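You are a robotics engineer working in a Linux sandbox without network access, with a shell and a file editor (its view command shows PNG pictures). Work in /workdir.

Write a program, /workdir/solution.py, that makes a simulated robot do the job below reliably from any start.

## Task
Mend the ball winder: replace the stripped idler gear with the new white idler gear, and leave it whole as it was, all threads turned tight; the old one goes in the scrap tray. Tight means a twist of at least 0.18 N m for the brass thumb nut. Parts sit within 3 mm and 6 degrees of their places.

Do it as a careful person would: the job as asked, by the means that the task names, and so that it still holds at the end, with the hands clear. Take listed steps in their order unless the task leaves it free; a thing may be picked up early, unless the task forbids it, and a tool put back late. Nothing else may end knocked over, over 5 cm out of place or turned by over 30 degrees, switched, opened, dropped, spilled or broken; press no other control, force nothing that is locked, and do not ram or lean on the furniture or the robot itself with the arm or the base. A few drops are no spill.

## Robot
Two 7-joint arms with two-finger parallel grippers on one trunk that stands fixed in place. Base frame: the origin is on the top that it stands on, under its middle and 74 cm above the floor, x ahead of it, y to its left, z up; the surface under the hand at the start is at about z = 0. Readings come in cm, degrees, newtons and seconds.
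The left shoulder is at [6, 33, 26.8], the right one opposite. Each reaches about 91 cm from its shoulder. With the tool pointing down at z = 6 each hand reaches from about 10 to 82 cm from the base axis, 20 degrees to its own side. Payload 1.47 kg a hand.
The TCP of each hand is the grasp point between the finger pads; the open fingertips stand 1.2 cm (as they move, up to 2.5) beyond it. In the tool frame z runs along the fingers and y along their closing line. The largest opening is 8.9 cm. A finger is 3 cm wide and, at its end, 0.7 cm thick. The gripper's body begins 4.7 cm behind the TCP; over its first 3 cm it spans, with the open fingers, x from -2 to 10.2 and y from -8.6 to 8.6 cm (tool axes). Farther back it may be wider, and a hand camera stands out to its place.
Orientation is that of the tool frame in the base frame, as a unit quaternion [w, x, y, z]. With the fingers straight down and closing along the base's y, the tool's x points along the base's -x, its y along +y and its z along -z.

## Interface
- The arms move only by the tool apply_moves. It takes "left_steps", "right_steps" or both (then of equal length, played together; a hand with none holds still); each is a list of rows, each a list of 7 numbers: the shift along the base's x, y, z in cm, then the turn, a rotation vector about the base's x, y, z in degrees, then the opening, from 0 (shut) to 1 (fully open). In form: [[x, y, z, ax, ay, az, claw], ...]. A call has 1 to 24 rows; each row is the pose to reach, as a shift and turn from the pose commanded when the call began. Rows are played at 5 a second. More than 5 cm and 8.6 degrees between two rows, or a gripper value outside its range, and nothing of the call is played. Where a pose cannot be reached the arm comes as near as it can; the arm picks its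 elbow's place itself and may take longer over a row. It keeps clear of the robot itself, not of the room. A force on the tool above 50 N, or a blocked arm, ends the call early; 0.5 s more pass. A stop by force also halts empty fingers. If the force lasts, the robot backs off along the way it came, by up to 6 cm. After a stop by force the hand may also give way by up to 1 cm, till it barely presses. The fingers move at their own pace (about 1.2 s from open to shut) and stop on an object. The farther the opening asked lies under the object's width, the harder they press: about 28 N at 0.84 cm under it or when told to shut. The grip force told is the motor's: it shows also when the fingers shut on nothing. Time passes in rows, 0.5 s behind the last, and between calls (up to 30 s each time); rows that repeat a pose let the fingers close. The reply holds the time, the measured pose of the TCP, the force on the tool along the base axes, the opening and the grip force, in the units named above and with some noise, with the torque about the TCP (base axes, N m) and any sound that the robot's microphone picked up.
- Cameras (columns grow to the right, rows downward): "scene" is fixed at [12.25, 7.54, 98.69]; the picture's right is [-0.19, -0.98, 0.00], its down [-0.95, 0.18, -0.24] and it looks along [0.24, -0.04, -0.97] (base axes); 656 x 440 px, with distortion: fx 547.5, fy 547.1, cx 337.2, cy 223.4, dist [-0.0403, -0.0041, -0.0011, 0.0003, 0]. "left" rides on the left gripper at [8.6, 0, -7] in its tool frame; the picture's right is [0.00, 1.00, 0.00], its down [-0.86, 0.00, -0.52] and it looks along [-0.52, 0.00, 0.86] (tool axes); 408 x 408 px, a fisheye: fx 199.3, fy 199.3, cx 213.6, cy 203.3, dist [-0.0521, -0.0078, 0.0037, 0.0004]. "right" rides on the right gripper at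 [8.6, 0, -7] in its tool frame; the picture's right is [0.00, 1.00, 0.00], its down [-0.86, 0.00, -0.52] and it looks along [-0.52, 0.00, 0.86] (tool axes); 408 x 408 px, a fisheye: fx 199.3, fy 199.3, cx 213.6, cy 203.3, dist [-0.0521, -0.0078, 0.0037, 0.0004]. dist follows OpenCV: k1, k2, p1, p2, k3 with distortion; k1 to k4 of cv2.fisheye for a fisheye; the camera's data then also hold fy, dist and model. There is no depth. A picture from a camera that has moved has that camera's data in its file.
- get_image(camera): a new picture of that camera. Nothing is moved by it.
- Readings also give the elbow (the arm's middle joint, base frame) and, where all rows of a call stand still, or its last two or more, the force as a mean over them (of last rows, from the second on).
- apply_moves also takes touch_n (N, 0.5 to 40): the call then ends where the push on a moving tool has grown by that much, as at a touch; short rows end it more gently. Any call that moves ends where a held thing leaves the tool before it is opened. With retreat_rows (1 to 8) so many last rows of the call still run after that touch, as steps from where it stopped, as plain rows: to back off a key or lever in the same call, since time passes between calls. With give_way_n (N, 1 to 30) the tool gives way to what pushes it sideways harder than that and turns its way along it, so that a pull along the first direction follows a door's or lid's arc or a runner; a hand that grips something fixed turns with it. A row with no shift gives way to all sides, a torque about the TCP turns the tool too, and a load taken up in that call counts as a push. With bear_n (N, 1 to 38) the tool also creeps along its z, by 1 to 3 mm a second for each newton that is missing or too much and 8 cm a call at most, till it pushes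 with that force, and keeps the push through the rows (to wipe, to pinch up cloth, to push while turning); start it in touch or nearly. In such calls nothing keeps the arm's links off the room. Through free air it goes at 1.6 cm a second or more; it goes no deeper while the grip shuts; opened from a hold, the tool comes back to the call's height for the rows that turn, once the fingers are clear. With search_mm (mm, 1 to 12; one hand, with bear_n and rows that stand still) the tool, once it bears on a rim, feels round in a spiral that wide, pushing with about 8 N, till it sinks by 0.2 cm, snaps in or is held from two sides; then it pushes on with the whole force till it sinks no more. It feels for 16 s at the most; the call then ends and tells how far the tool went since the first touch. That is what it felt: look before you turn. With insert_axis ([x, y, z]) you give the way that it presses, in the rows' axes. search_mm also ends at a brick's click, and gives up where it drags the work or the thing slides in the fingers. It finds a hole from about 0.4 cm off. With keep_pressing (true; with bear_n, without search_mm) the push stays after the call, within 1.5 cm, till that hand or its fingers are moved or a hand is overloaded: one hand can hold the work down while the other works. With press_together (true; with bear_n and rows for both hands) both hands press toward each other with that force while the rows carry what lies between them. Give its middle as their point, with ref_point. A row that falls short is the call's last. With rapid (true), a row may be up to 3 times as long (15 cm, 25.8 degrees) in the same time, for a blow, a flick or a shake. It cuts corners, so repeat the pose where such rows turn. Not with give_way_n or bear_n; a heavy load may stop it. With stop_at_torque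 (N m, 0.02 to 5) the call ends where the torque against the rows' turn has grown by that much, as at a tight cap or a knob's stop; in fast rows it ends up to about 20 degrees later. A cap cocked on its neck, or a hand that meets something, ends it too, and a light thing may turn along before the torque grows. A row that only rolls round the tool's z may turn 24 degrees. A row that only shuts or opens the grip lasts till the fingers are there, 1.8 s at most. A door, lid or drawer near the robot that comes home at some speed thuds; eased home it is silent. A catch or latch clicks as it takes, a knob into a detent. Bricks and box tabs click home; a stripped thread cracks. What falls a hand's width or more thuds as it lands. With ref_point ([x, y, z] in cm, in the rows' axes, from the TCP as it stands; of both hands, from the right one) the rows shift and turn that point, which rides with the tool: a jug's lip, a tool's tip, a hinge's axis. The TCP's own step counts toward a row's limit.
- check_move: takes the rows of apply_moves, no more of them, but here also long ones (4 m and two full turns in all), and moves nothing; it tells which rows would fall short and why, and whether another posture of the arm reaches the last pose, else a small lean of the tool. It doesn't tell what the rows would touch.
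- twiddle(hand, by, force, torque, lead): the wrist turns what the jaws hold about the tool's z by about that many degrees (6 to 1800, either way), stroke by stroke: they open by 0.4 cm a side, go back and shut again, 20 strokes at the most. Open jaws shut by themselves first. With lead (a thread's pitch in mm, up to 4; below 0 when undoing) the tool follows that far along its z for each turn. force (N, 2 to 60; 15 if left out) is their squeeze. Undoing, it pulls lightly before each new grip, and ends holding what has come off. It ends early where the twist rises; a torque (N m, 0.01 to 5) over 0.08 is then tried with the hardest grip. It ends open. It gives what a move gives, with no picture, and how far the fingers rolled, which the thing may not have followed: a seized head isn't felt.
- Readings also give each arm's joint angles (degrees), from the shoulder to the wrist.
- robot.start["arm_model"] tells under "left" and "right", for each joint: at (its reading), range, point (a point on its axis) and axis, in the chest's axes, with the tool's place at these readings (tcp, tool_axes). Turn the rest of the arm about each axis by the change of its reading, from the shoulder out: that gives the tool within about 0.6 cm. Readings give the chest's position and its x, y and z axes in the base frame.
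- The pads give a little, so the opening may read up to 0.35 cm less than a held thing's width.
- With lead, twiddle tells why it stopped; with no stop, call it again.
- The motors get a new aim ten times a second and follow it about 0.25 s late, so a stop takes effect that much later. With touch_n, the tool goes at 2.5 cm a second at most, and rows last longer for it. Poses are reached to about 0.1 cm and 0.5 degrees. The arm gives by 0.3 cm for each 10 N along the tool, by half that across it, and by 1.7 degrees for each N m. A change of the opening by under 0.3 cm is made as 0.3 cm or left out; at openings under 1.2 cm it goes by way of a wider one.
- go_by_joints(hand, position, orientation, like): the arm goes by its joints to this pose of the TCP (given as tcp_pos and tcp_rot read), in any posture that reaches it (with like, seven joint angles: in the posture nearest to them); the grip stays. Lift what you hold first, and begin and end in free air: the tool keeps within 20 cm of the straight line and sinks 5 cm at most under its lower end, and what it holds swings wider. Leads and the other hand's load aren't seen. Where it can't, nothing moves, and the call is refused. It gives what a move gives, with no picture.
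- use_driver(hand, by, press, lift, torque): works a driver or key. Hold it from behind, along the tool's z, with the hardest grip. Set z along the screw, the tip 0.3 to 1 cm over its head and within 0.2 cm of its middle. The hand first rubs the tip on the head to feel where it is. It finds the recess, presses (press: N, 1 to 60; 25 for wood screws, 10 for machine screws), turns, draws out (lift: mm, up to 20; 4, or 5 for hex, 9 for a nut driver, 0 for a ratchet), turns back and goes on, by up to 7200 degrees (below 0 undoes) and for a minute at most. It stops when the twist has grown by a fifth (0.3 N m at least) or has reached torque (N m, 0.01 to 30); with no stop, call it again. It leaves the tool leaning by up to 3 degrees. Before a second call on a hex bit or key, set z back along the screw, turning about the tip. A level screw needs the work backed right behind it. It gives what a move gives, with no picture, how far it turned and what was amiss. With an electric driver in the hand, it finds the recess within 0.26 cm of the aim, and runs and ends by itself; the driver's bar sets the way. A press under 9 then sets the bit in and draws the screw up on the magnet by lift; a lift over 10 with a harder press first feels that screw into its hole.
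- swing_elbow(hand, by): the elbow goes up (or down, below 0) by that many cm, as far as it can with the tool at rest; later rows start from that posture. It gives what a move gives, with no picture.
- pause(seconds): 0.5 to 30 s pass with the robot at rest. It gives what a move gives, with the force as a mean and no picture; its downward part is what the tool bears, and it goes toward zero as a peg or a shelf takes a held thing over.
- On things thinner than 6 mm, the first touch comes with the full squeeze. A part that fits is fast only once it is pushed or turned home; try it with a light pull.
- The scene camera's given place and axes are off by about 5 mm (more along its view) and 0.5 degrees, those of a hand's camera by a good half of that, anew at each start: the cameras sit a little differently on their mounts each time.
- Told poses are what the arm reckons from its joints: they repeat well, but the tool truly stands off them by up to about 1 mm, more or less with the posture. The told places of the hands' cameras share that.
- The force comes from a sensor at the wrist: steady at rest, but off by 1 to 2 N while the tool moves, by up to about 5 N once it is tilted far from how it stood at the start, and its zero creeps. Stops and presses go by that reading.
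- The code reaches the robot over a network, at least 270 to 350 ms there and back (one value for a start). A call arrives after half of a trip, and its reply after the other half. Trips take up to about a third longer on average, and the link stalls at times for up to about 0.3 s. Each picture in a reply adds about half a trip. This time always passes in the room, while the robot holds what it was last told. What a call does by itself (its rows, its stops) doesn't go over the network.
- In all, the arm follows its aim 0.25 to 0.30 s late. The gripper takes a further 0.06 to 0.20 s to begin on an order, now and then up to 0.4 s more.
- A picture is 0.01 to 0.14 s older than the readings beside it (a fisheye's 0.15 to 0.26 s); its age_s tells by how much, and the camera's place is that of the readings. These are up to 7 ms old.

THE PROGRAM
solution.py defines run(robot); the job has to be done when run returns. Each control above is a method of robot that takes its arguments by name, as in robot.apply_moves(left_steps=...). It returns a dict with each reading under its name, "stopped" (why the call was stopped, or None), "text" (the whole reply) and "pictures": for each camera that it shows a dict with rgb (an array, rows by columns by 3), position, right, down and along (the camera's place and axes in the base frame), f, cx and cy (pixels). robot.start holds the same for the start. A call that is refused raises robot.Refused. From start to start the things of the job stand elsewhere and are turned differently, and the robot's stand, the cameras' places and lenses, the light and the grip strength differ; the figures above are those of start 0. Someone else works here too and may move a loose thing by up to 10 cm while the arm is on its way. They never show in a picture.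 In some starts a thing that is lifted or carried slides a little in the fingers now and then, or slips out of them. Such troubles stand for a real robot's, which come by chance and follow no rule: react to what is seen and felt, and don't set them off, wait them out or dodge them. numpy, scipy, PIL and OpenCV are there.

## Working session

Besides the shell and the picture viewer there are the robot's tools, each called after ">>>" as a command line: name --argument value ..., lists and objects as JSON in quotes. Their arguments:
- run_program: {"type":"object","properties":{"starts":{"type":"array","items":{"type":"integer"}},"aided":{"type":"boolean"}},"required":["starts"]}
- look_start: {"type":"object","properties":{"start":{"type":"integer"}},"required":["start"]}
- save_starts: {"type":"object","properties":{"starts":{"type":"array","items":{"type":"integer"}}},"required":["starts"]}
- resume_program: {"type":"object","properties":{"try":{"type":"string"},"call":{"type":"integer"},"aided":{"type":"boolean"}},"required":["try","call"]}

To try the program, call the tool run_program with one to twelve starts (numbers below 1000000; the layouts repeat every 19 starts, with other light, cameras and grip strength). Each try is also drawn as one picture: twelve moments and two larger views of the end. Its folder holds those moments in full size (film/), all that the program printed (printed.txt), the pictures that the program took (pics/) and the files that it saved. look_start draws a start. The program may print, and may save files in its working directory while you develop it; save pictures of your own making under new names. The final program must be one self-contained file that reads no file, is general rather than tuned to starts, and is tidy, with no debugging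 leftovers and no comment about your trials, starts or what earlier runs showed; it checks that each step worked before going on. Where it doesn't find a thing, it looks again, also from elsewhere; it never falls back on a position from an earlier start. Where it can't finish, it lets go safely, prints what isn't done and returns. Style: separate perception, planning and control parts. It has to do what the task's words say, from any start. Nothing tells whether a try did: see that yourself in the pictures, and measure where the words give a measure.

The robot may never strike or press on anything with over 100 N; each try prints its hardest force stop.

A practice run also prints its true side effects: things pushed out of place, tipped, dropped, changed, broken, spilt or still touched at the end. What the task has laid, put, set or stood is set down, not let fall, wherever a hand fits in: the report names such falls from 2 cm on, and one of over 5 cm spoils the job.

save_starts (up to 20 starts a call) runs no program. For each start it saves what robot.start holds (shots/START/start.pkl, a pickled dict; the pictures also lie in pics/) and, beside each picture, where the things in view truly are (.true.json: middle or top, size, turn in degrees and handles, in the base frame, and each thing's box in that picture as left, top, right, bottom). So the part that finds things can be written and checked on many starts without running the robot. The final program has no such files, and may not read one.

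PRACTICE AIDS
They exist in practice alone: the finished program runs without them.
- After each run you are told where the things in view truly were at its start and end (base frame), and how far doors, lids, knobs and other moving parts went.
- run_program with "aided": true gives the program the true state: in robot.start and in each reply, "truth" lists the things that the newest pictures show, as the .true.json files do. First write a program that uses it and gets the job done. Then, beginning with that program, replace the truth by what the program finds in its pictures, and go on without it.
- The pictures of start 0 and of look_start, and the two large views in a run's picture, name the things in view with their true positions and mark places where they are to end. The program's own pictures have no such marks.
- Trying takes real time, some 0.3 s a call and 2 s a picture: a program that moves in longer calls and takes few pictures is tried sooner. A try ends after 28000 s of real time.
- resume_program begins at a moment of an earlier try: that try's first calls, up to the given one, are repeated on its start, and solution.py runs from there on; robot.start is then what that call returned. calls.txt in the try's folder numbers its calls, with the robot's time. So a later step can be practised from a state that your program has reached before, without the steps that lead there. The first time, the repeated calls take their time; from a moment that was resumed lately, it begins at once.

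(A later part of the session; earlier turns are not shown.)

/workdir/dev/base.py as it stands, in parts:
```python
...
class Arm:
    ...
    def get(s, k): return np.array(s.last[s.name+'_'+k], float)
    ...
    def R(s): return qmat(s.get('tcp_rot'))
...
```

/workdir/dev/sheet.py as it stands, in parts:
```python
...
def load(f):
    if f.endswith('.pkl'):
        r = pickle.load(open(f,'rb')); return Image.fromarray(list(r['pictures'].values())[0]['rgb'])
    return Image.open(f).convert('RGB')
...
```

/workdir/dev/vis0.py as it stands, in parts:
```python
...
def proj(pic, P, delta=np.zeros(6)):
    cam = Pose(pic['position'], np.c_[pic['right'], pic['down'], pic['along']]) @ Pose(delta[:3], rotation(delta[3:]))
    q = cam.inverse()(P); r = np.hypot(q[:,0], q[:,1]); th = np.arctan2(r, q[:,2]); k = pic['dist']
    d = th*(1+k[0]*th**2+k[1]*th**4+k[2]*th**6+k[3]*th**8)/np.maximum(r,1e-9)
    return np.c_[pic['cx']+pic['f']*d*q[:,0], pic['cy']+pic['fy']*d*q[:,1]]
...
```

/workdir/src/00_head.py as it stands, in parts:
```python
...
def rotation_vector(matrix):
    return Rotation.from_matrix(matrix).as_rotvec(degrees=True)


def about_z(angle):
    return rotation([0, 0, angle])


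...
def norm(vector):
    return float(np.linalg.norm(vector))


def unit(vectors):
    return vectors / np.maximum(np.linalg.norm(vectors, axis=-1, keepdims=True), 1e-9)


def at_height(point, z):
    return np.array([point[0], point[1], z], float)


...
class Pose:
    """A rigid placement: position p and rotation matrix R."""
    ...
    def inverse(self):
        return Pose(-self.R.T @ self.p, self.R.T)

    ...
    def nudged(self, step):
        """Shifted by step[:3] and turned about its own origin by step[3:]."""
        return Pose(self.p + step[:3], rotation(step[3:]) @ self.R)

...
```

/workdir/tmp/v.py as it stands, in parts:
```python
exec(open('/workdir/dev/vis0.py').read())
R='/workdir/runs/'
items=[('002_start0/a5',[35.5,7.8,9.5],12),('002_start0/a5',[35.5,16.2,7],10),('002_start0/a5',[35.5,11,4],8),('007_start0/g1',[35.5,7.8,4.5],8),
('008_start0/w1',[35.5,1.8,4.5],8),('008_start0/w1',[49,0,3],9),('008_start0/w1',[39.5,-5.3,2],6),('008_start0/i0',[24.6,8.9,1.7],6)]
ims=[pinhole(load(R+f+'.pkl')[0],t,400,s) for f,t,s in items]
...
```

```bash
cd /workdir; cat dev/base.py dev/vis0.py dev/sheet.py dev/e10.py
```

```text
import pickle, math, json
import numpy as np, cv2
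from scipy.spatial.transform import Rotation as Rot
np.set_printoptions(suppress=True, precision=2, linewidth=200)
def qmat(q):
    return Rot.from_quat([q[1], q[2], q[3], q[0]]).as_matrix()
DOWN = np.diag([-1., 1., -1.])
def down(yaw=0., pitch=0.):
    return Rot.from_euler('z', yaw, degrees=True).as_matrix() @ Rot.from_euler('y', pitch, degrees=True).as_matrix() @ DOWN
class Short(Exception): pass
class Arm:
    def __init__(s, robot, name):
        s.robot, s.name = robot, name
        s.last = robot.start
        if name+'_opening' not in s.last: s.last = robot.pause(seconds=0.5)
        s.claw = min(1., s.last[name+'_opening']/8.87)
        if s.last[name+'_grasp_force'] > 5: s.claw = max(0, s.claw-0.1)
    def get(s, k): return np.array(s.last[s.name+'_'+k], float)
    @property
    def p(s): return s.get('tcp_pos')
    @property
    def R(s): return qmat(s.get('tcp_rot'))
    def extra(s):
        keys = ('clock','left_','right_','chest','left joints','right joints','stops so far')
        return ' | '.join(l[:60] for l in s.last['text'].split('\n') if not l.startswith(keys))
    def show(s, tag=''):
        e = Rot.from_matrix(s.R@DOWN.T).as_euler('ZYX', degrees=True)
        print(f"[{tag}] t={s.last['clock']} p={s.p} ypr={np.round(e,1)} F={s.get('force')} T={s.get('wrist_torque')} op={s.get('opening')} gf={s.get('grasp_force')} {s.extra()}")
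    def rows(s, rows, **kw):
        rows = [[float(v) for v in r] for r in rows]
        s.last = s.robot.apply_moves(**{s.name+'_steps': rows}, **kw)
        return s.last
    def rel(s, d=(0,0,0), w=(0,0,0), step=4., turn=8., hold=0, **kw):
        d = np.array(d, float); w = np.array(w, float)
        n = max(1, math.ceil(max(np.linalg.norm(d)/step, np.linalg.norm(w)/turn)))
        while n > 0:
            m = min(n, 24-hold)
            rows = [[*(d*i/n), *(w*i/n), s.claw] for i in range(1, m+1)]
            if m == n: rows += [rows[-1]]*hold
            s.rows(rows, **kw)
            if s.last['stopped']: return s.last
            if 'out of reach' in s.last['text']:
                s.show('short'); print(s.get('joint angles')); raise Short()
            d = d*(n-m)/n; w = w*(n-m)/n; n -= m
        return s.last
    def move(s, p=None, R=None, claw=None, trim=0, **kw):
        if claw is not None: s.claw = claw/8.87
        p = s.p if p is None else np.array(p, float)
        for i in range(1+trim):
            w = np.zeros(3) if R is None else Rot.from_matrix(R @ s.R.T).as_rotvec(degrees=True)
            if i and np.linalg.norm(p-s.p) < 0.025 and np.linalg.norm(w) < 0.25: break
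            s.rel(p-s.p, w, **kw)
            if s.last['stopped']: break
        return s.last
    def grip(s, w):
        s.claw = min(1, max(0, w/8.87)); return s.rel(hold=2)
    def do(s, fn, **kw):
        s.last = getattr(s.robot, fn)(**kw); return s.last
    def pic(s, tag, cam=None):
        r = s.robot.get_image(camera=cam or s.name)
        r = dict(r); r['read'] = {k: v for k, v in s.last.items() if k != 'pictures'}
        pickle.dump(r, open(f'{tag}.pkl', 'wb'))
        return r
def truth(r, name):
    return [t for t in r['truth'] if t['name'] == name and 'centre' in t]
def tshow(r, *names):
    for t in r['truth']:
        if 'centre' in t and any(n in t['name'] for n in names): print('   T', t['name'], t['centre'], 'yaw', t['yaw'], 'tilt', t['tilt'], t['foot_top_z'])
def still(A, n, **kw): return A.rows([[0,0,0,0,0,0,A.claw]]*n, **kw)
def yaw_of(A): return Rot.from_matrix(A.R@DOWN.T).as_euler('ZYX', degrees=True)[0]
def roll(A, by, **kw):
    return A.rel(w=[0,0,by], turn=23.9, **kw)
def go(A, p, yaw, **kw):
    sh = np.array([6, -33. if A.name == 'right' else 33.]); sg = -1 if A.name == 'right' else 1
    b = lambda q: math.degrees(math.atan2(*(np.array(q[:2])-sh)[::-1]))
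    d = (yaw - yaw_of(A) + 180) % 360 - 180
    j = A.get('joint angles')[6]
    d = min((d-360, d, d+360), key=lambda v: abs(j + sg*(v - (b(p)-b(A.p)))))
    if abs(d) > 30: roll(A, d)
    return A.move(p, down(yaw), **kw)
import pickle, glob, json, sys
exec(open('/workdir/src/00_head.py').read()); exec(open('/workdir/src/10_shapes.py').read())
np.set_printoptions(suppress=True, precision=2, linewidth=200)
def load(f):
    r = pickle.load(open(f,'rb')); return list(r['pictures'].values())[0], r
def proj(pic, P, delta=np.zeros(6)):
    cam = Pose(pic['position'], np.c_[pic['right'], pic['down'], pic['along']]) @ Pose(delta[:3], rotation(delta[3:]))
    q = cam.inverse()(P); r = np.hypot(q[:,0], q[:,1]); th = np.arctan2(r, q[:,2]); k = pic['dist']
    d = th*(1+k[0]*th**2+k[1]*th**4+k[2]*th**6+k[3]*th**8)/np.maximum(r,1e-9)
    return np.c_[pic['cx']+pic['f']*d*q[:,0], pic['cy']+pic['fy']*d*q[:,1]]
def pinhole(pic, target, size=400, span=12., delta=np.zeros(6)):
    """a virtual pinhole view centred on target, upright"""
    cam = Pose(pic['position'], np.c_[pic['right'], pic['down'], pic['along']]) @ Pose(delta[:3], rotation(delta[3:]))
    a = unit(np.array(target)-cam.p); r = unit(np.cross(a, UP)); d = np.cross(a, r)
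    g = (np.arange(size)-size/2)/size*span
    P = np.array(target)+g[None,:,None]*r+g[:,None,None]*d
    uv = proj(pic, P.reshape(-1,3), delta).reshape(size,size,2).astype(np.float32)
    return cv2.remap(pic['rgb'], uv[...,0], uv[...,1], cv2.INTER_CUBIC)
import sys, pickle, numpy as np
from PIL import Image
def load(f):
    if f.endswith('.pkl'):
        r = pickle.load(open(f,'rb')); return Image.fromarray(list(r['pictures'].values())[0]['rgb'])
    return Image.open(f).convert('RGB')
out, scale, cols = sys.argv[1], float(sys.argv[2]), int(sys.argv[3])
ims = [load(f) for f in sys.argv[4:]]
ims = [i.resize((int(i.width*scale), int(i.height*scale)), Image.LANCZOS) for i in ims]
w = max(i.width for i in ims); h = max(i.height for i in ims)
W = Image.new('RGB', (w*cols, h*((len(ims)+cols-1)//cols)))
for k,i in enumerate(ims): W.paste(i, (k%cols*w, k//cols*h))
W.save(out)
def alltruth(r, seen, tag):
    if "heard" in r["text"]: print(r["text"])
    for t in r['truth']:
        if 'centre' not in t or 'nut' in t['name']: continue
        v = np.array(t['centre']+[t.get('tilt',0)/10])
        if t['name'] in seen and np.abs(seen[t["name"]]-v)[[0,1,3]].max() > 0.25 and t['name'] not in tag: print("MOVED", tag, t['name'], seen[t['name']], v)
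        seen[t['name']] = v
def carry(A, name, seen, src, yaw, dst, tag):
    A.move([*src[:2], 20], down(yaw), claw=6); r = A.pic(tag+'0'); alltruth(r, seen, 'above')
    if 'gear' in name: src = [*seen[name][:2], src[2]]; A.move([*src[:2], 9], down(yaw)); alltruth(A.pic(tag+'h'), seen, 'hover'); src = [*seen[name][:2], src[2]]
    A.move(src, down(yaw)); alltruth(A.pic(tag+'1'), seen, 'at')
    A.grip(0); A.rel([0,0,3], step=.3); 
    def rep(k):
        r = A.pic(tag+k); alltruth(r, seen, name)
        t = truth(r, name)
        print(name, k, 'rel', np.array(t[0]['centre'])-A.p if t else None, 'tilt', t[0]['tilt'] if t else None, 'op', A.get('opening'), A.extra())
    rep('2')
    A.rel([0,0,5]); print(A.extra(), end='')
    A.move([*dst[:2], A.p[2]]); print(A.extra(), end=''); A.move(np.array(dst)+[0,0,1]); rep('3')
    A.rel([0,0,-2], step=0.2, touch_n=3); A.grip(6); A.rel([0,0,20-A.p[2]])
def run(robot):
    L = Arm(robot, 'left'); A = Arm(robot, 'right')
    seen = {}; alltruth(robot.start, seen, '')
    c = np.array([*seen['ball winder base'][:2], 0])
    L.move([32, max(L.p[1], c[1]+42), 33], down(30))
    go(A, c+[0,0,24], -90)
    for k, yaw in enumerate((-90,-180,-270)):
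        A.move(c+[0,0,18.5], down(yaw)); alltruth(A.pic(f's{k}'), seen, 'survey')
    A.move(c+[0,0,20], down(-180)); A.move(c+[3,-22,20], down(-90)); alltruth(A.pic('s3'), seen, 'survey')
    carry(A, 'winding cone', seen, c+[0,-4.2,13], -90, c+[-10.5,-2,8.2], 'c')
    carry(A, 'winder crank', seen, c+[0,4.2,8.6], -180, c+[-9,13,3.8], 'k')
    w = seen['white idler gear'].copy()
    carry(A, 'white idler gear', seen, [*w[:2],3.55], -90, c+[12,8,3.55], 'w')
    alltruth(A.pic('e'), seen, 'end')
```

```bash
cd /workdir; python3 dev/sheet.py tmp/a.png 1.3 3 runs/013_start1/s0.pkl runs/013_start1/s1.pkl runs/013_start1/s2.pkl runs/013_start1/s3.pkl runs/013_start1/c0.pkl runs/013_start1/c2.pkl; python3 - <<'E'
import pickle
r=pickle.load(open('runs/013_start1/s0.pkl','rb'))
for t in r['truth']: print(t)
print({k:v for k,v in r['pictures']['right'].items() if k!='rgb'})
E
```

```text
{'name': 'drive gear', 'centre': [35.5, -23.8, 4.2], 'size': [6.7, 6.7, 3.1], 'yaw': -90.0, 'tilt': 0, 'foot_top_z': [2.6, 5.7]}
{'name': 'cone pinion', 'centre': [35.5, -32.2, 4.2], 'size': [2.7, 2.7, 3.1], 'yaw': -90.0, 'tilt': 0, 'foot_top_z': [2.6, 5.7]}
{'name': 'white idler gear', 'centre': [39.5, -48.2, 2.0], 'size': [3.5, 3.5, 2.1], 'yaw': 156.0, 'tilt': 0, 'foot_top_z': [0.9, 3.0]}
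{'name': 'gear cover', 'centre': [35.5, -28.0, 4.6], 'size': [23.6, 5.4, 1.6], 'yaw': -90.0, 'tilt': 0, 'foot_top_z': [3.8, 5.4]}
{'name': 'brass thumb nut', 'centre': [35.5, -17.8, 6.2], 'size': [2.6, 2.6, 1.6], 'yaw': -90.0, 'tilt': 0, 'foot_top_z': [5.4, 7.0]}
{'name': 'brass thumb nut', 'centre': [35.5, -38.2, 6.2], 'size': [2.6, 2.6, 1.6], 'yaw': -90.0, 'tilt': 0, 'foot_top_z': [5.4, 7.0]}
{'name': 'winder crank', 'centre': [34.1, -23.8, 8.1], 'size': [3.2, 6.0, 4.8], 'yaw': -90.0, 'tilt': 0, 'foot_top_z': [5.7, 10.5]}
{'name': 'winding cone', 'centre': [35.5, -32.2, 10.1], 'size': [5.8, 5.8, 8.7], 'yaw': -90.0, 'tilt': 0, 'foot_top_z': [5.7, 14.4]}
{'name': 'stripped idler gear', 'centre': [35.5, -29.0, 3.7], 'size': [3.5, 3.5, 2.1], 'yaw': -90.0, 'tilt': 0, 'foot_top_z': [2.6, 4.7]}
{'name': 'scrap tray', 'top': [44.5, -58.0, 1.3], 'size': [11.0, 8.0], 'yaw': -90.0}
{'name': 'ball winder base', 'centre': [35.5, -28.0, 4.0], 'size': [24.0, 9.6, 6.1], 'yaw': -90.0, 'tilt': 0, 'foot_top_z': [0.9, 7.0]}
{'name': 'brown project board', 'centre': [38.5, -28.0, 0.5], 'size': [90.0, 36.0, 0.9], 'yaw': -90.0, 'tilt': 0, 'foot_top_z': [0.0, 0.9]}
{'name': 'winder leaflet', 'centre': [67.5, -28.0, 13.3], 'size': [42.0, 19.3, 26.5], 'yaw': -90.0, 'tilt': 0, 'foot_top_z': [0.0, 26.5]}
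{'name': 'scrap tray', 'centre': [44.5, -58.0, 1.9], 'size': [12.0, 9.0, 2.0], 'yaw': -90.0, 'tilt': 0, 'foot_top_z': [0.9, 2.9]}
{'name': 'yellow jumper', 'centre': [36.2, 33.6, 2.8], 'corners': [[25.8, 26.7, 0.9], [32.1, 22.8, 1.4], [46.1, 32.5, 1.0], [38.2, 44.1, 3.4]], 'top_z': 8.1, 'own_corners': [[45.9, 32.3, 1.0], [27.7, 24.6, 0.8], [31.6, 32.0, 0.8], [35.7, 39.0, 0.9]], 'lies_open': 0.2, 'neck': [37.7, 26.8, 0.6]}
{'name': 'canvas basket', 'centre': [36.0, 33.4, 3.5], 'size': [25.8, 28.0, 7.0], 'yaw': -90.0, 'tilt': 0, 'foot_top_z': [0.0, 7.0]}
{'position': array([ 35.66, -19.49,  25.48]), 'right': array([ 1.0e+00, -3.5e-03,  5.0e-04]), 'down': array([-0.0033, -0.8552,  0.5184]), 'along': array([-0.0014, -0.5184, -0.8552]), 'f': 199.3, 'cx': 213.6, 'cy': 203.3, 'fy': 199.3, 'dist': array([-0.0521, -0.0078,  0.0037,  0.0004]), 'model': 'fisheye', 'age_s': 0.184}
```

View /workdir/tmp/a.png

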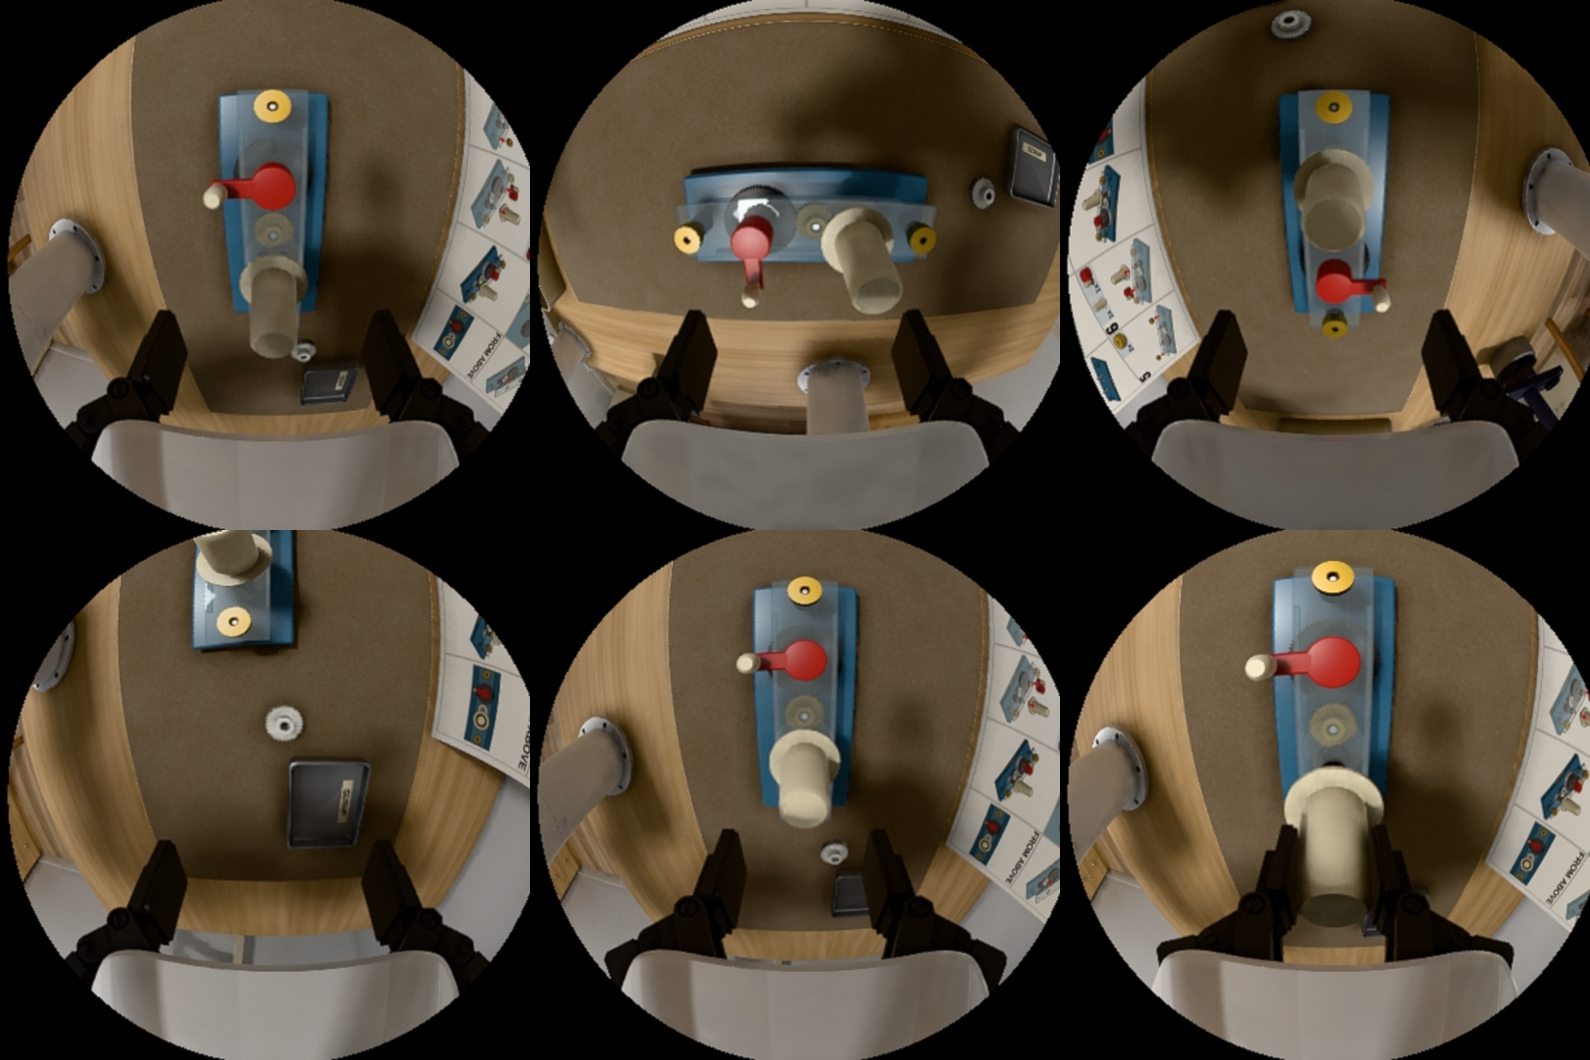

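```bash
cd /workdir; cat dev/vis0.py >/dev/null; python3 - <<'E'
exec(open('dev/vis0.py').read())
from PIL import Image
ims=[]
for f,t,s in [('runs/002_start0/a5.pkl',None,26),]:
    pic,r=load(f)
    for t in r['truth']:
        if 'centre' in t: print(t['name'],t['centre'])
    print(pic['position'],pic['along'])
import glob
for d in ['002_start0','004_start0','007_start0','008_start0','009_start0','010_start0','011_start0']:
    for f in sorted(glob.glob(f'runs/{d}/*.pkl')):
        pic,r=load(f); print(f[5:8],f.split('/')[-1][:-4],list(r['pictures'])[0][0],np.round(pic['position'],0),end='; ')
E
python3 dev/sheet.py tmp/a.png 0.95 4 runs/002_start0/a5.pkl runs/007_start0/{n01,v0,v2,v4,g0,g1}.pkl runs/008_start0/{i1,i3,w1,w3}.pkl runs/009_start0/v6.pkl
```

```text
drive gear [35.5, 16.2, 4.2]
cone pinion [35.5, 7.8, 4.2]
white idler gear [39.5, -5.3, 2.0]
gear cover [35.5, 12.0, 4.6]
brass thumb nut [35.5, 22.2, 6.2]
brass thumb nut [35.5, 1.8, 6.2]
winder crank [34.1, 16.2, 8.1]
winding cone [35.5, 7.8, 10.1]
stripped idler gear [35.5, 11.0, 3.7]
ball winder base [35.5, 12.0, 4.0]
brown project board [38.5, 12.0, 0.5]
scrap tray [44.5, -18.0, 1.9]
winder leaflet [67.5, 12.0, 13.3]
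[14.63 11.95 11.7 ] [ 0.87 -0.   -0.48]
002 a0 l [27. 12. 31.]; 002 a1 l [27. 16. 22.]; 002 a2 l [27. 22. 20.]; 002 a3 l [27.  8. 25.]; 002 a4 l [15. 12. 20.]; 002 a5 l [15. 12. 12.]; 002 a6 l [36.  3. 29.]; 002 a7 l [36. 20. 29.]; 002 a8 l [29.  2. 22.]; 004 c0 r [36. 17. 20.]; 004 c1 r [36. 16. 23.]; 004 c2 r [30. -5. 16.]; 004 c3 r [30. -5. 25.]; 004 k0 r [44. 16. 15.]; 004 k1 r [44. 16. 19.]; 004 k2 r [58.  0. 12.]; 004 k3 r [58.  0. 23.]; 004 n00 r [36. 31. 15.]; 004 n01 r [35. 31. 15.]; 007 g0 r [36. 20. 19.]; 007 g1 r [44. 11. 19.]; 007 n01 r [29. 17. 19.]; 007 n02 r [25. 25. 15.]; 007 n11 r [27.  0. 19.]; 007 n12 r [25. 18. 14.]; 007 v0 r [36. 21. 21.]; 007 v1 r [36. 21. 13.]; 007 v2 r [36. 21. 13.]; 007 v3 r [36. 21. 18.]; 007 v4 r [48. 25. 11.]; 007 v5 r [48. 25. 18.]; 008 i0 r [36. 20. 12.]; 008 i1 r [36. 20. 12.]; 008 i2 r [36. 20. 18.]; 008 i3 r [45. -9. 11.]; 008 i4 r [45. -9. 20.]; 008 w0 r [39.  3. 19.]; 008 w1 r [40.  3. 10.]; 008 w2 r [40.  3. 20.]; 008 w3 r [35. 20. 19.]; 008 w4 r [34. 20. 14.]; 009 v6 r [36. 21. 18.]; 009 v7 r [35. 21. 13.]; 009 w4 r [35. 20. 12.]; 009 w5 r [35. 20. 19.]; 010 n r [28. -1. 15.]; 011 c4 r [30. -7. 25.]; 011 c5 r [30. -7. 15.]; 011 c6 r [36. 17. 25.]; 011 c7 r [36. 16. 20.]; 011 c8 r [36. 16. 26.]; 011 k4 r [58.  0. 21.]; 011 k5 r [58.  0. 11.]; 011 k6 r [44. 16. 20.]; 011 k7 r [44. 16. 16.]; 011 k8 r [44. 16. 25.]; 011 n r [29. 28. 25.]; 
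```

View /workdir/tmp/a.png

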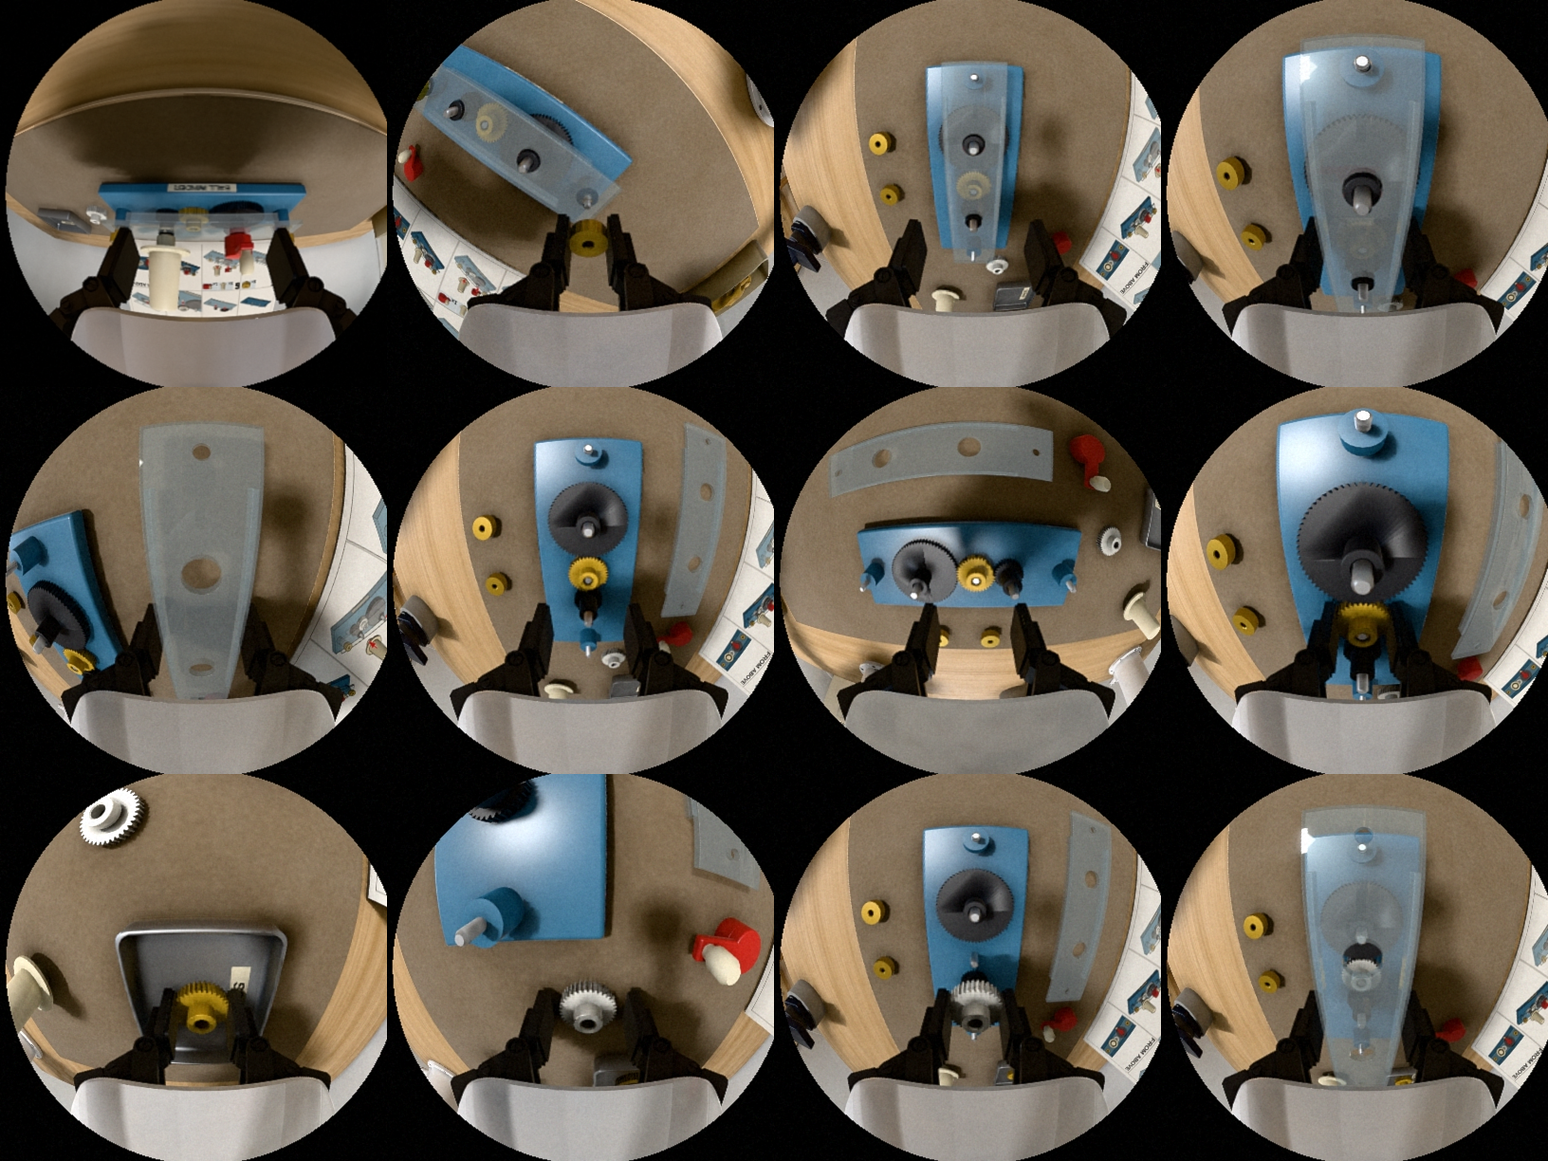

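```bash
cd /workdir; cat > src/10_shapes.py <<'E'
# ----------------------------------------------------------------------------
# Shapes of the parts
# ----------------------------------------------------------------------------

@dataclass(frozen=True)
class Round:
    """An upright cylinder or cone stump with an optional bore."""
    z0: float
    z1: float
    r0: float
    r1: float = 0.0
    x: float = 0.0
    y: float = 0.0
    bore: float = 0.0
    colour: str = ""

    def radius(self, z):
        return self.r0 + ((self.r1 or self.r0) - self.r0) * (z - self.z0) / (self.z1 - self.z0)

    def holds(self, points, margin):
        z = points[..., 2]
        off = np.hypot(points[..., 0] - self.x, points[..., 1] - self.y)
        return (z > self.z0 - margin) & (z < self.z1 + margin) & (off < self.radius(z) + margin)

    def box(self):
        r = max(self.r0, self.r1)
        return np.array([[self.x - r, self.y - r, self.z0], [self.x + r, self.y + r, self.z1]])

    def edges(self, eye, spacing):
        """Points and tangents of the rims and of the outline seen from eye."""
        parts = [circle(self.x, self.y, z, self.radius(z), spacing) for z in (self.z0, self.z1)]
        if self.bore:
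            end = self.z1 if eye[2] > self.z0 else self.z0
            parts.append(circle(self.x, self.y, end, self.bore, spacing / 2))
        offset = eye[:2] - (self.x, self.y)
        reach = self.radius(eye[2]) / max(norm(offset), 1e-6)
        if abs(reach) < 1:
            for side in (-1, 1):
                angle = math.atan2(offset[1], offset[0]) + side * math.acos(reach)
                ends = [(self.x + self.radius(z) * math.cos(angle),
                         self.y + self.radius(z) * math.sin(angle), z) for z in (self.z0, self.z1)]
                parts.append(line(*ends, spacing))
        return parts


@dataclass(frozen=True)
class Block:
    """A box along its own axes; holes are (x, y, radius) through it."""
    x0: float
    x1: float
    y0: float
    y1: float
    z0: float
    z1: float
    holes: tuple = ()
    colour: str = ""

    def holds(self, points, margin):
        low, high = self.box()
        return np.all((points > low - margin) & (points < high + margin), axis=-1)

    def box(self):
        return np.array([[self.x0, self.y0, self.z0], [self.x1, self.y1, self.z1]])

    def edges(self, eye, spacing):
        corners = [(self.x0, self.y0), (self.x1, self.y0), (self.x1, self.y1), (self.x0, self.y1)]
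        parts = []
        for a, b in zip(corners, corners[1:] + corners[:1]):
            parts += [line((*a, z), (*b, z), 2 * spacing) for z in (self.z0, self.z1)]
        top = self.z1 if eye[2] > self.z0 else self.z0
        return parts + [circle(x, y, top, r, spacing / 2) for x, y, r in self.holes]


def circle(x, y, z, radius, spacing):
    count = max(10, round(2 * math.pi * radius / spacing))
    angles = np.arange(count) * 2 * math.pi / count
    cos, sin, zero = np.cos(angles), np.sin(angles), np.zeros(count)
    return np.c_[x + radius * cos, y + radius * sin, z + zero], np.c_[-sin, cos, zero]


def line(a, b, spacing):
    a, b = np.array(a, float), np.array(b, float)
    count = max(1, round(norm(b - a) / spacing))
    along = (np.arange(count)[:, None] + 0.5) / count
    return a + along * (b - a), np.tile(unit(b - a), (count, 1))


@dataclass(frozen=True, eq=False)
class Body:
    """Solids at a pose."""
    solids: tuple
    pose: Pose

    def holds(self, points, margin):
        local = self.pose.inverse()(points)
        return np.any([solid.holds(local, margin) for solid in self.solids], axis=0)

    def edges(self, eye, spacing):
        local = self.pose.inverse()(eye)
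        parts = [part for solid in self.solids for part in solid.edges(local, spacing)]
        points, tangents = (np.concatenate(column) for column in zip(*parts))
        return self.pose(points), tangents @ self.pose.R.T

    def at(self, pose):
        return Body(self.solids, pose)


E
cat > dev/v1.py <<'E'
exec(open('/workdir/dev/vis0.py').read())
FINGER = dict(len=5.0, th=1.0)
def tip(o): return float(np.interp(o, [2.6,3.5,4.5,5.5,7,8.87],[2.5,2.45,2.38,2.2,1.87,1.2]))
def hand_solids(o):
    t = tip(o); out=[Block(-2.3,2.3,-4.5,4.5,-12,-4.7)]
    for s in (-1,1):
        a,b = sorted((s*o/2, s*(o/2+1.0))); out.append(Block(-1.5,1.5,a,b,t-4.0,t))
        a,b = sorted((s*o/2, s*(o/2+3.5))); out.append(Block(-1.5,1.5,a,b,-4.7,t-4.0))
    return tuple(out)
def tool_of(pic):
    cam = Pose(pic['position'], np.c_[pic['right'], pic['down'], pic['along']])
    a = math.radians(31.2)
    mount = Pose([8.6,0,-7], np.c_[[0,1,0],[-math.cos(a),0,-math.sin(a)],[-math.sin(a),0,math.cos(a)]])
    return cam @ mount.inverse()
def draw(pic, bodies, scale=3, delta=np.zeros(6)):
    im = cv2.resize(pic['rgb'], None, fx=scale, fy=scale, interpolation=cv2.INTER_CUBIC)
    im = (255*(im/255.)**0.6).astype(np.uint8)
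    for b in bodies:
        P,T = b.edges(pic['position'], 0.1)
        for u in proj(pic,P,delta): cv2.circle(im, tuple(int(round(v)) for v in (u+.5)*scale-.5), 1, (0,255,0), -1)
    return im
if __name__=='__main__':
    from PIL import Image
    ims=[]
    for f in ['013_start1/s0','013_start1/c0','013_start1/c2','007_start0/n01','008_start0/w1','009_start0/v6']:
        pic,r=load(f'runs/{f}.pkl'); o=r['read']['right_opening']; print(o)
        ims.append(draw(pic,[Body(hand_solids(o),tool_of(pic))],2)[400:720,40:800])
    Image.fromarray(np.vstack([np.hstack(ims[i:i+2]) for i in (0,2,4)])).save('tmp/a.png')
E
python3 dev/v1.py
```

```text
8.89
5.98
3.46
2.57
4.96
5.39
```

View /workdir/tmp/a.png

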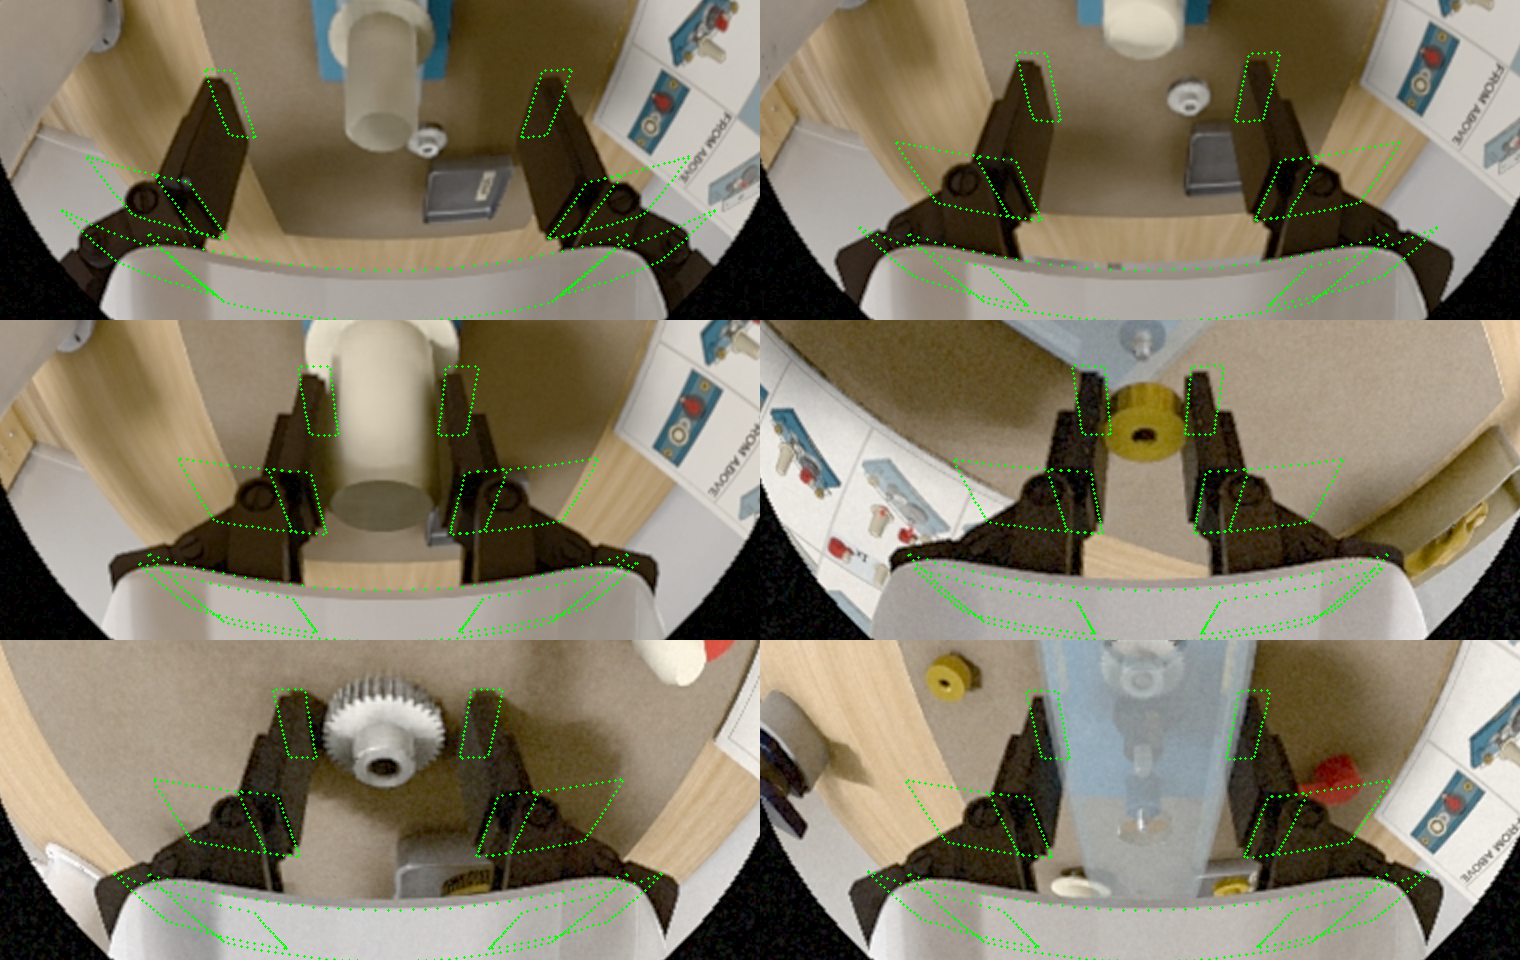

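```bash
cd /workdir; cat > src/15_parts.py <<'E'
BOARD_TOP = 0.9
FULL_OPENING = 8.87

BASE = (
    Block(-12, 12, -4.8, 4.8, 0, 1.6, colour="blue"),
    Round(1.6, 4.1, 1.0, x=10.2, colour="blue"), Round(4.1, 6.1, 0.3, x=10.2),
    Round(1.6, 4.1, 1.0, x=-10.2, colour="blue"), Round(4.1, 6.1, 0.3, x=-10.2),
    Round(1.7, 2.7, 3.3, x=4.2), Round(2.7, 4.8, 0.85, x=4.2), Round(4.8, 6.3, 0.4, x=4.2),
    Round(1.7, 2.7, 1.3, x=-4.2), Round(2.7, 4.8, 0.85, x=-4.2), Round(4.8, 6.3, 0.4, x=-4.2),
    Round(1.6, 3.7, 0.35, x=-1.0),
)
TRAY = (Block(-6, 6, -4.5, 4.5, 0, 2.0, colour="grey"),)
NUT = (Round(0, 1.6, 1.3, bore=0.35, colour="brass"),)
COVER = (Block(-11.8, 11.8, -2.7, 2.7, 1.2, 1.6, colour="glass",
               holes=((-10.2, 0, 0.35), (-4.2, 0, 1.0), (4.2, 0, 1.0), (10.2, 0, 0.35))),)
CRANK = (Round(0, 2.5, 1.6, colour="red"), Block(-4.4, -1.4, -0.7, 0.7, 1.9, 2.5, colour="red"),
         Round(2.5, 4.8, 0.8, x=-3.5, colour="cream"))
CONE = (Round(0, 1.5, 1.05), Round(1.5, 1.8, 2.9, colour="cream"), Round(1.8, 8.7, 1.85, 1.65, colour="cream"))


def gear_solids(colour):
    return (Round(0, 1.0, 1.7, colour=colour), Round(1.0, 2.1, 0.8, bore=0.4, colour=colour))


def fingertip(opening):
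    """How far the fingertips stand beyond the TCP."""
    return float(np.interp(opening, [2.6, 3.5, 4.5, 5.5, 7.0, FULL_OPENING], [2.5, 2.45, 2.38, 2.2, 1.87, 1.2]))


def hand_solids(opening):
    """The fingers and the palm in the tool frame."""
    tip, inner = fingertip(opening), opening / 2
    solids = [Block(-2.3, 2.3, -6, 6, -12, -4.7)]
    for thickness, z0, z1 in ((0.8, -1.8, 0), (1.6, -3.6, -1.5), (3.0, -6, -3.4), (5.0, -8, -5.6)):
        for side in (-1, 1):
            y0, y1 = sorted((side * inner, side * (inner + thickness)))
            solids.append(Block(-1.5, 1.5, y0, y1, tip + z0, tip + z1))
    return tuple(solids)


E
cat > src/20_view.py <<'E'
# ----------------------------------------------------------------------------
# Perception: pictures and edge fitting
# ----------------------------------------------------------------------------

class View:
    """One picture of a hand camera, with the hand that hides part of it."""

    def __init__(self, picture, hand, mount):
        self.told = Pose(picture["position"], np.c_[picture["right"], picture["down"], picture["along"]])
        self.mount = mount
        self.hand = hand
        self.focal = np.array([picture["f"], picture["fy"]])
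        self.centre = np.array([picture["cx"], picture["cy"]])
        self.distortion = np.array(picture["dist"], float)
        self.image = cv2.GaussianBlur(picture["rgb"].astype(np.float32), (0, 0), 0.7)

    @property
    def camera(self):
        return self.told @ self.mount

    def project(self, points, camera=None):
        local = (camera or self.camera).inverse()(points)
        off = np.maximum(np.hypot(local[..., 0], local[..., 1]), 1e-9)
        angle = np.arctan2(off, local[..., 2])
        bent = angle * (1 + sum(k * angle ** (2 * i + 2) for i, k in enumerate(self.distortion)))
        bent = np.where(angle < 1.3, bent, angle)
        return self.centre + self.focal * local[..., :2] * (bent / off)[..., None]

    def frames(self, pixels):
        """Which pixels lie well inside the round picture."""
        size = np.array(self.image.shape[1::-1])
        return ((np.linalg.norm(pixels - self.centre, axis=-1) < 0.475 * size[0])
                & np.all((pixels > 5) & (pixels < size - 6), axis=-1))

    def sees(self, points, bodies):
        """Which points lie in the picture with none of the bodies, nor the hand, in front."""
        seen = self.frames(self.project(points))
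        eye = self.camera.p
        for body in [*bodies, self.hand]:
            local, local_eye = body.pose.inverse()(points), body.pose.inverse()(eye)
            margin = 0.08 if body is self.hand else -0.02
            for solid in body.solids:
                if solid.colour != "glass":
                    seen[seen] = ~hides(solid, local[seen], local_eye, margin)
        return seen

    def outline(self, bodies, others, spacing=0.25):
        """The edge points of the bodies that are in sight, and their tangents."""
        parts = [body.edges(self.camera.p, spacing) for body in bodies]
        points, tangents = (np.concatenate(column) for column in zip(*parts))
        seen = self.sees(points, [*bodies, *others])
        return points[seen], tangents[seen]

    def normals(self, points, tangents):
        along = unit(self.project(points + 0.02 * tangents) - self.project(points))
        return np.stack([-along[..., 1], along[..., 0]], axis=-1)

    def find_edges(self, pixels, normals, reach):
        """The offset and the strength of the likeliest edge along each normal."""
        offsets = np.arange(-reach - 1, reach + 1.01, 0.5)
        along = normals[:, None, ::-1] * (1, -1)
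        spots = pixels[:, None] + offsets[:, None] * normals[:, None]
        profile = sum(sample(self.image, spots + k * along) for k in (-1, 0, 1)) / 3
        slope = np.linalg.norm(profile[:, 2:] - profile[:, :-2], axis=-1)
        offsets = offsets[1:-1]
        left, middle, right = slope[:, :-2], slope[:, 1:-1], slope[:, 2:]
        peaks = middle * (middle >= left) * (middle > right)
        best = np.argmax(peaks * np.exp(-(offsets[1:-1] / reach) ** 2), axis=1)
        left, middle, right, peak = (a[np.arange(len(best)), best] for a in (left, middle, right, peaks))
        fine = 0.25 * (left - right) / np.minimum(left - 2 * middle + right, -1e-6)
        return offsets[1:-1][best] + np.clip(fine, -0.25, 0.25), peak


def sample(image, pixels):
    flat = pixels.reshape(-1, 2)
    planes = image.reshape(*image.shape[:2], -1)
    values = [map_coordinates(planes[..., k], flat.T[::-1], order=1, mode="nearest") for k in range(planes.shape[2])]
    return np.stack(values, axis=-1).reshape(pixels.shape[:-1] + image.shape[2:])


def hides(solid, points, eye, margin):
    """Whether the solid stands between each point and the eye."""
    low, high = solid.box()
    ray = eye - points
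    ray = np.where(np.abs(ray) < 1e-9, 1e-9, ray)
    a, b = (low - margin - points) / ray, (high + margin - points) / ray
    enter = np.maximum(np.minimum(a, b).max(axis=1), 0.004)
    leave = np.minimum(np.maximum(a, b).min(axis=1), 1)
    hidden = enter < leave
    steps = enter[hidden, None] + (leave - enter)[hidden, None] * np.linspace(0.02, 0.98, 16)
    hidden[hidden] = solid.holds(points[hidden, None] + steps[..., None] * ray[hidden, None], margin).any(axis=1)
    return hidden


E
sed -i 's/^from scipy.spatial.transform import Rotation/from scipy.ndimage import map_coordinates\nfrom scipy.spatial.transform import Rotation/' src/00_head.py
cat > dev/lib.py <<'E'
import pickle, glob, json, sys, time, os
from PIL import Image
for _f in sorted(glob.glob('/workdir/src/*.py')): exec(compile(open(_f).read(), _f, 'exec'))
np.set_printoptions(suppress=True, precision=2, linewidth=200)
def tool_of(pic):
    cam = Pose(pic['position'], np.c_[pic['right'], pic['down'], pic['along']])
    a = math.radians(31.2)
    return cam @ Pose([8.6,0,-7], np.c_[[0,1,0],[-math.cos(a),0,-math.sin(a)],[-math.sin(a),0,math.cos(a)]]).inverse()
def loadview(f, mount=None):
    r = pickle.load(open(f,'rb')); side, pic = list(r['pictures'].items())[0]
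    o = r['read'][side+'_opening'] if 'read' in r else 8.87
    v = View(pic, Body(hand_solids(o), tool_of(pic)), mount or Pose()); v.rgb = pic['rgb']; v.truth = r.get('truth'); v.opening = o
    return v
SOL = lambda: {'ball winder base': (BASE, 0, 180), 'scrap tray': (TRAY, 0, 0), 'brass thumb nut': (NUT, 0, 0), 'gear cover': (COVER, 0, 180), 'winder crank': (CRANK, 1.4, 90),
       'winding cone': (CONE, 0, 0), 'white idler gear': (gear_solids('white'), 0, 0), 'stripped idler gear': (gear_solids('brass'), 0, 0)}
def true_bodies(truth):
    out = {}
    for t in truth:
        if t['name'] in SOL() and 'centre' in t:
            s, off, dy = SOL()[t['name']]; R = about_z(t['yaw']+dy)
            name = t['name'] + ('2' if t['name'] in out else '')
            out[name] = Body(s, Pose(at_height(t['centre'], t['foot_top_z'][0]) + R[:,0]*off, R))
    return out
def overlay(v, bodies, others=(), scale=4, crop=True, spacing=0.15, pad=12):
    im = cv2.resize(v.rgb, None, fx=scale, fy=scale, interpolation=cv2.INTER_CUBIC)
    im = (255*(im/255.)**0.75).astype(np.uint8)
    P,T = v.outline(list(bodies), list(others), spacing); U = v.project(P)
    for u in U: cv2.circle(im, tuple(int(round(x)) for x in (u+.5)*scale-.5), 1 if scale>2 else 0, (0,255,0), -1)
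    if crop and len(U):
        a = np.maximum((U.min(0)-pad)*scale,0).astype(int); b = ((U.max(0)+pad)*scale).astype(int); im = im[a[1]:b[1], a[0]:b[0]]
    return im
def tile(ims, out='/workdir/tmp/a.png', width=1600):
    x=y=h=0; pos=[]
    for i in ims:
        if x+i.shape[1]>width and x: x=0; y+=h; h=0
        pos.append((x,y)); x+=i.shape[1]+3; h=max(h,i.shape[0]+3)
    W=Image.new('RGB',(max(p[0]+i.shape[1] for p,i in zip(pos,ims)),y+h))
    for p,i in zip(pos,ims): W.paste(Image.fromarray(i),p)
    W.save(out)
E
cat > src/25_fit.py <<'E'
def fit_edges(bodies, views, others, spread, axes=None, mount_spread=None, reaches=(3, 2, 1.5, 1.5)):
    """Moves the bodies as one so that their edges fall on those of the pictures.

    spread tells how far the first body may be off: three shifts and three turns, in the
    given axes. With mount_spread the place of the camera on its mount is fitted too.
    Returns the pose of the first body.
    """
    axes = np.eye(3) if axes is None else axes
    start, first_mount = bodies[0].pose, views[0].mount
    spread = np.r_[spread, np.zeros(6) if mount_spread is None else mount_spread]
    free = np.flatnonzero(spread)

    def unpack(state):
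        step = np.r_[axes @ state[:3], axes @ state[3:6]]
        return start.nudged(step) @ start.inverse(), first_mount @ Pose().nudged(state[6:])

    state = np.zeros(12)
    for reach in reaches:
        motion, mount = unpack(state)
        moved = [body.at(motion @ body.pose) for body in bodies]
        rows, misses, weights = [], [], []
        for view in views:
            points, tangents = view.outline(moved, others)
            pixels, normals = view.project(points), view.normals(points, tangents)
            offsets, strengths = view.find_edges(pixels, normals, reach)
            columns = []
            for index in free:
                varied, varied_mount = unpack(state + 1e-3 * np.eye(12)[index])
                shifted = view.project((varied @ motion.inverse())(points), view.told @ varied_mount)
                columns.append(np.sum((shifted - pixels) * normals, axis=1) / 1e-3)
            rows.append(np.stack(columns, axis=1))
            misses.append(offsets)
            weights.append(strengths ** 2 / (strengths ** 2 + EDGE_STRENGTH ** 2))
        state[free] += robust_step(np.concatenate(rows), np.concatenate(misses), np.concatenate(weights),
                                   state[free], spread[free], reach / 3)
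        for view in views:
            view.mount = unpack(state)[1]
    return unpack(state)[0] @ start


def robust_step(rows, misses, weights, state, spread, scale):
    """A least-squares step that plays down stray edges and keeps near the prior."""
    step = np.zeros(len(state))
    for width in scale * np.array([4, 2, 1, 1, 1]):
        trust = weights / (1 + ((misses - rows @ step) / width) ** 2) ** 2
        step = np.linalg.solve((rows.T * trust) @ rows + np.diag(spread ** -2.0),
                               rows.T @ (trust * misses) - state / spread ** 2)
    return step


E
sed -i 's/^class View:/EDGE_STRENGTH = 10.0\n\n\nclass View:/' src/20_view.py
cat > dev/v2.py <<'E'
exec(open('/workdir/dev/lib.py').read())
# bundle on start 0, with known base pose: mount only
vs = [loadview(f'runs/{f}.pkl') for f in ['007_start0/g0','007_start0/g1','008_start0/i0','008_start0/w1']]
tb = true_bodies(vs[0].truth); print({k:b.pose.p for k,b in tb.items()})
base = tb['ball winder base']
t=time.time()
p = fit_edges([base], vs, [], [0.02,0.02,0.02,0,0,0.1], mount_spread=[.3,.3,.3,.4,.4,.4], reaches=(6,5,4,3,2,1.5,1.5))
print(time.time()-t, p.p, p.yaw, vs[0].mount.p, rotation_vector(vs[0].mount.R))
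pickle.dump((vs[0].mount.p, vs[0].mount.R), open('tmp/mount0.pkl','wb'))
tile([overlay(v,[base.at(p), tb['stripped idler gear']],scale=4) for v in vs[:3]])
E
python3 dev/v2.py
```

```text
{'white idler gear': array([39.5, -5.3,  0.9]), 'gear cover': array([47.6, 15.9,  0.9]), 'brass thumb nut': array([24.6, 16. ,  0.9]), 'brass thumb nut2': array([24.6,  8.9,  0.9]), 'winder crank': array([49.5, -0.1,  0.9]), 'winding cone': array([ 29.4, -16. ,   0.9]), 'stripped idler gear': array([35.5, 11. ,  2.6]), 'ball winder base': array([35.5, 12. ,  0.9]), 'scrap tray': array([ 44.5, -18. ,   0.9])}
0.2365870475769043 [35.51 12.04  0.9 ] 89.97503572149084 [-0.1   0.14 -0.44] [0.5  0.95 0.12]
```

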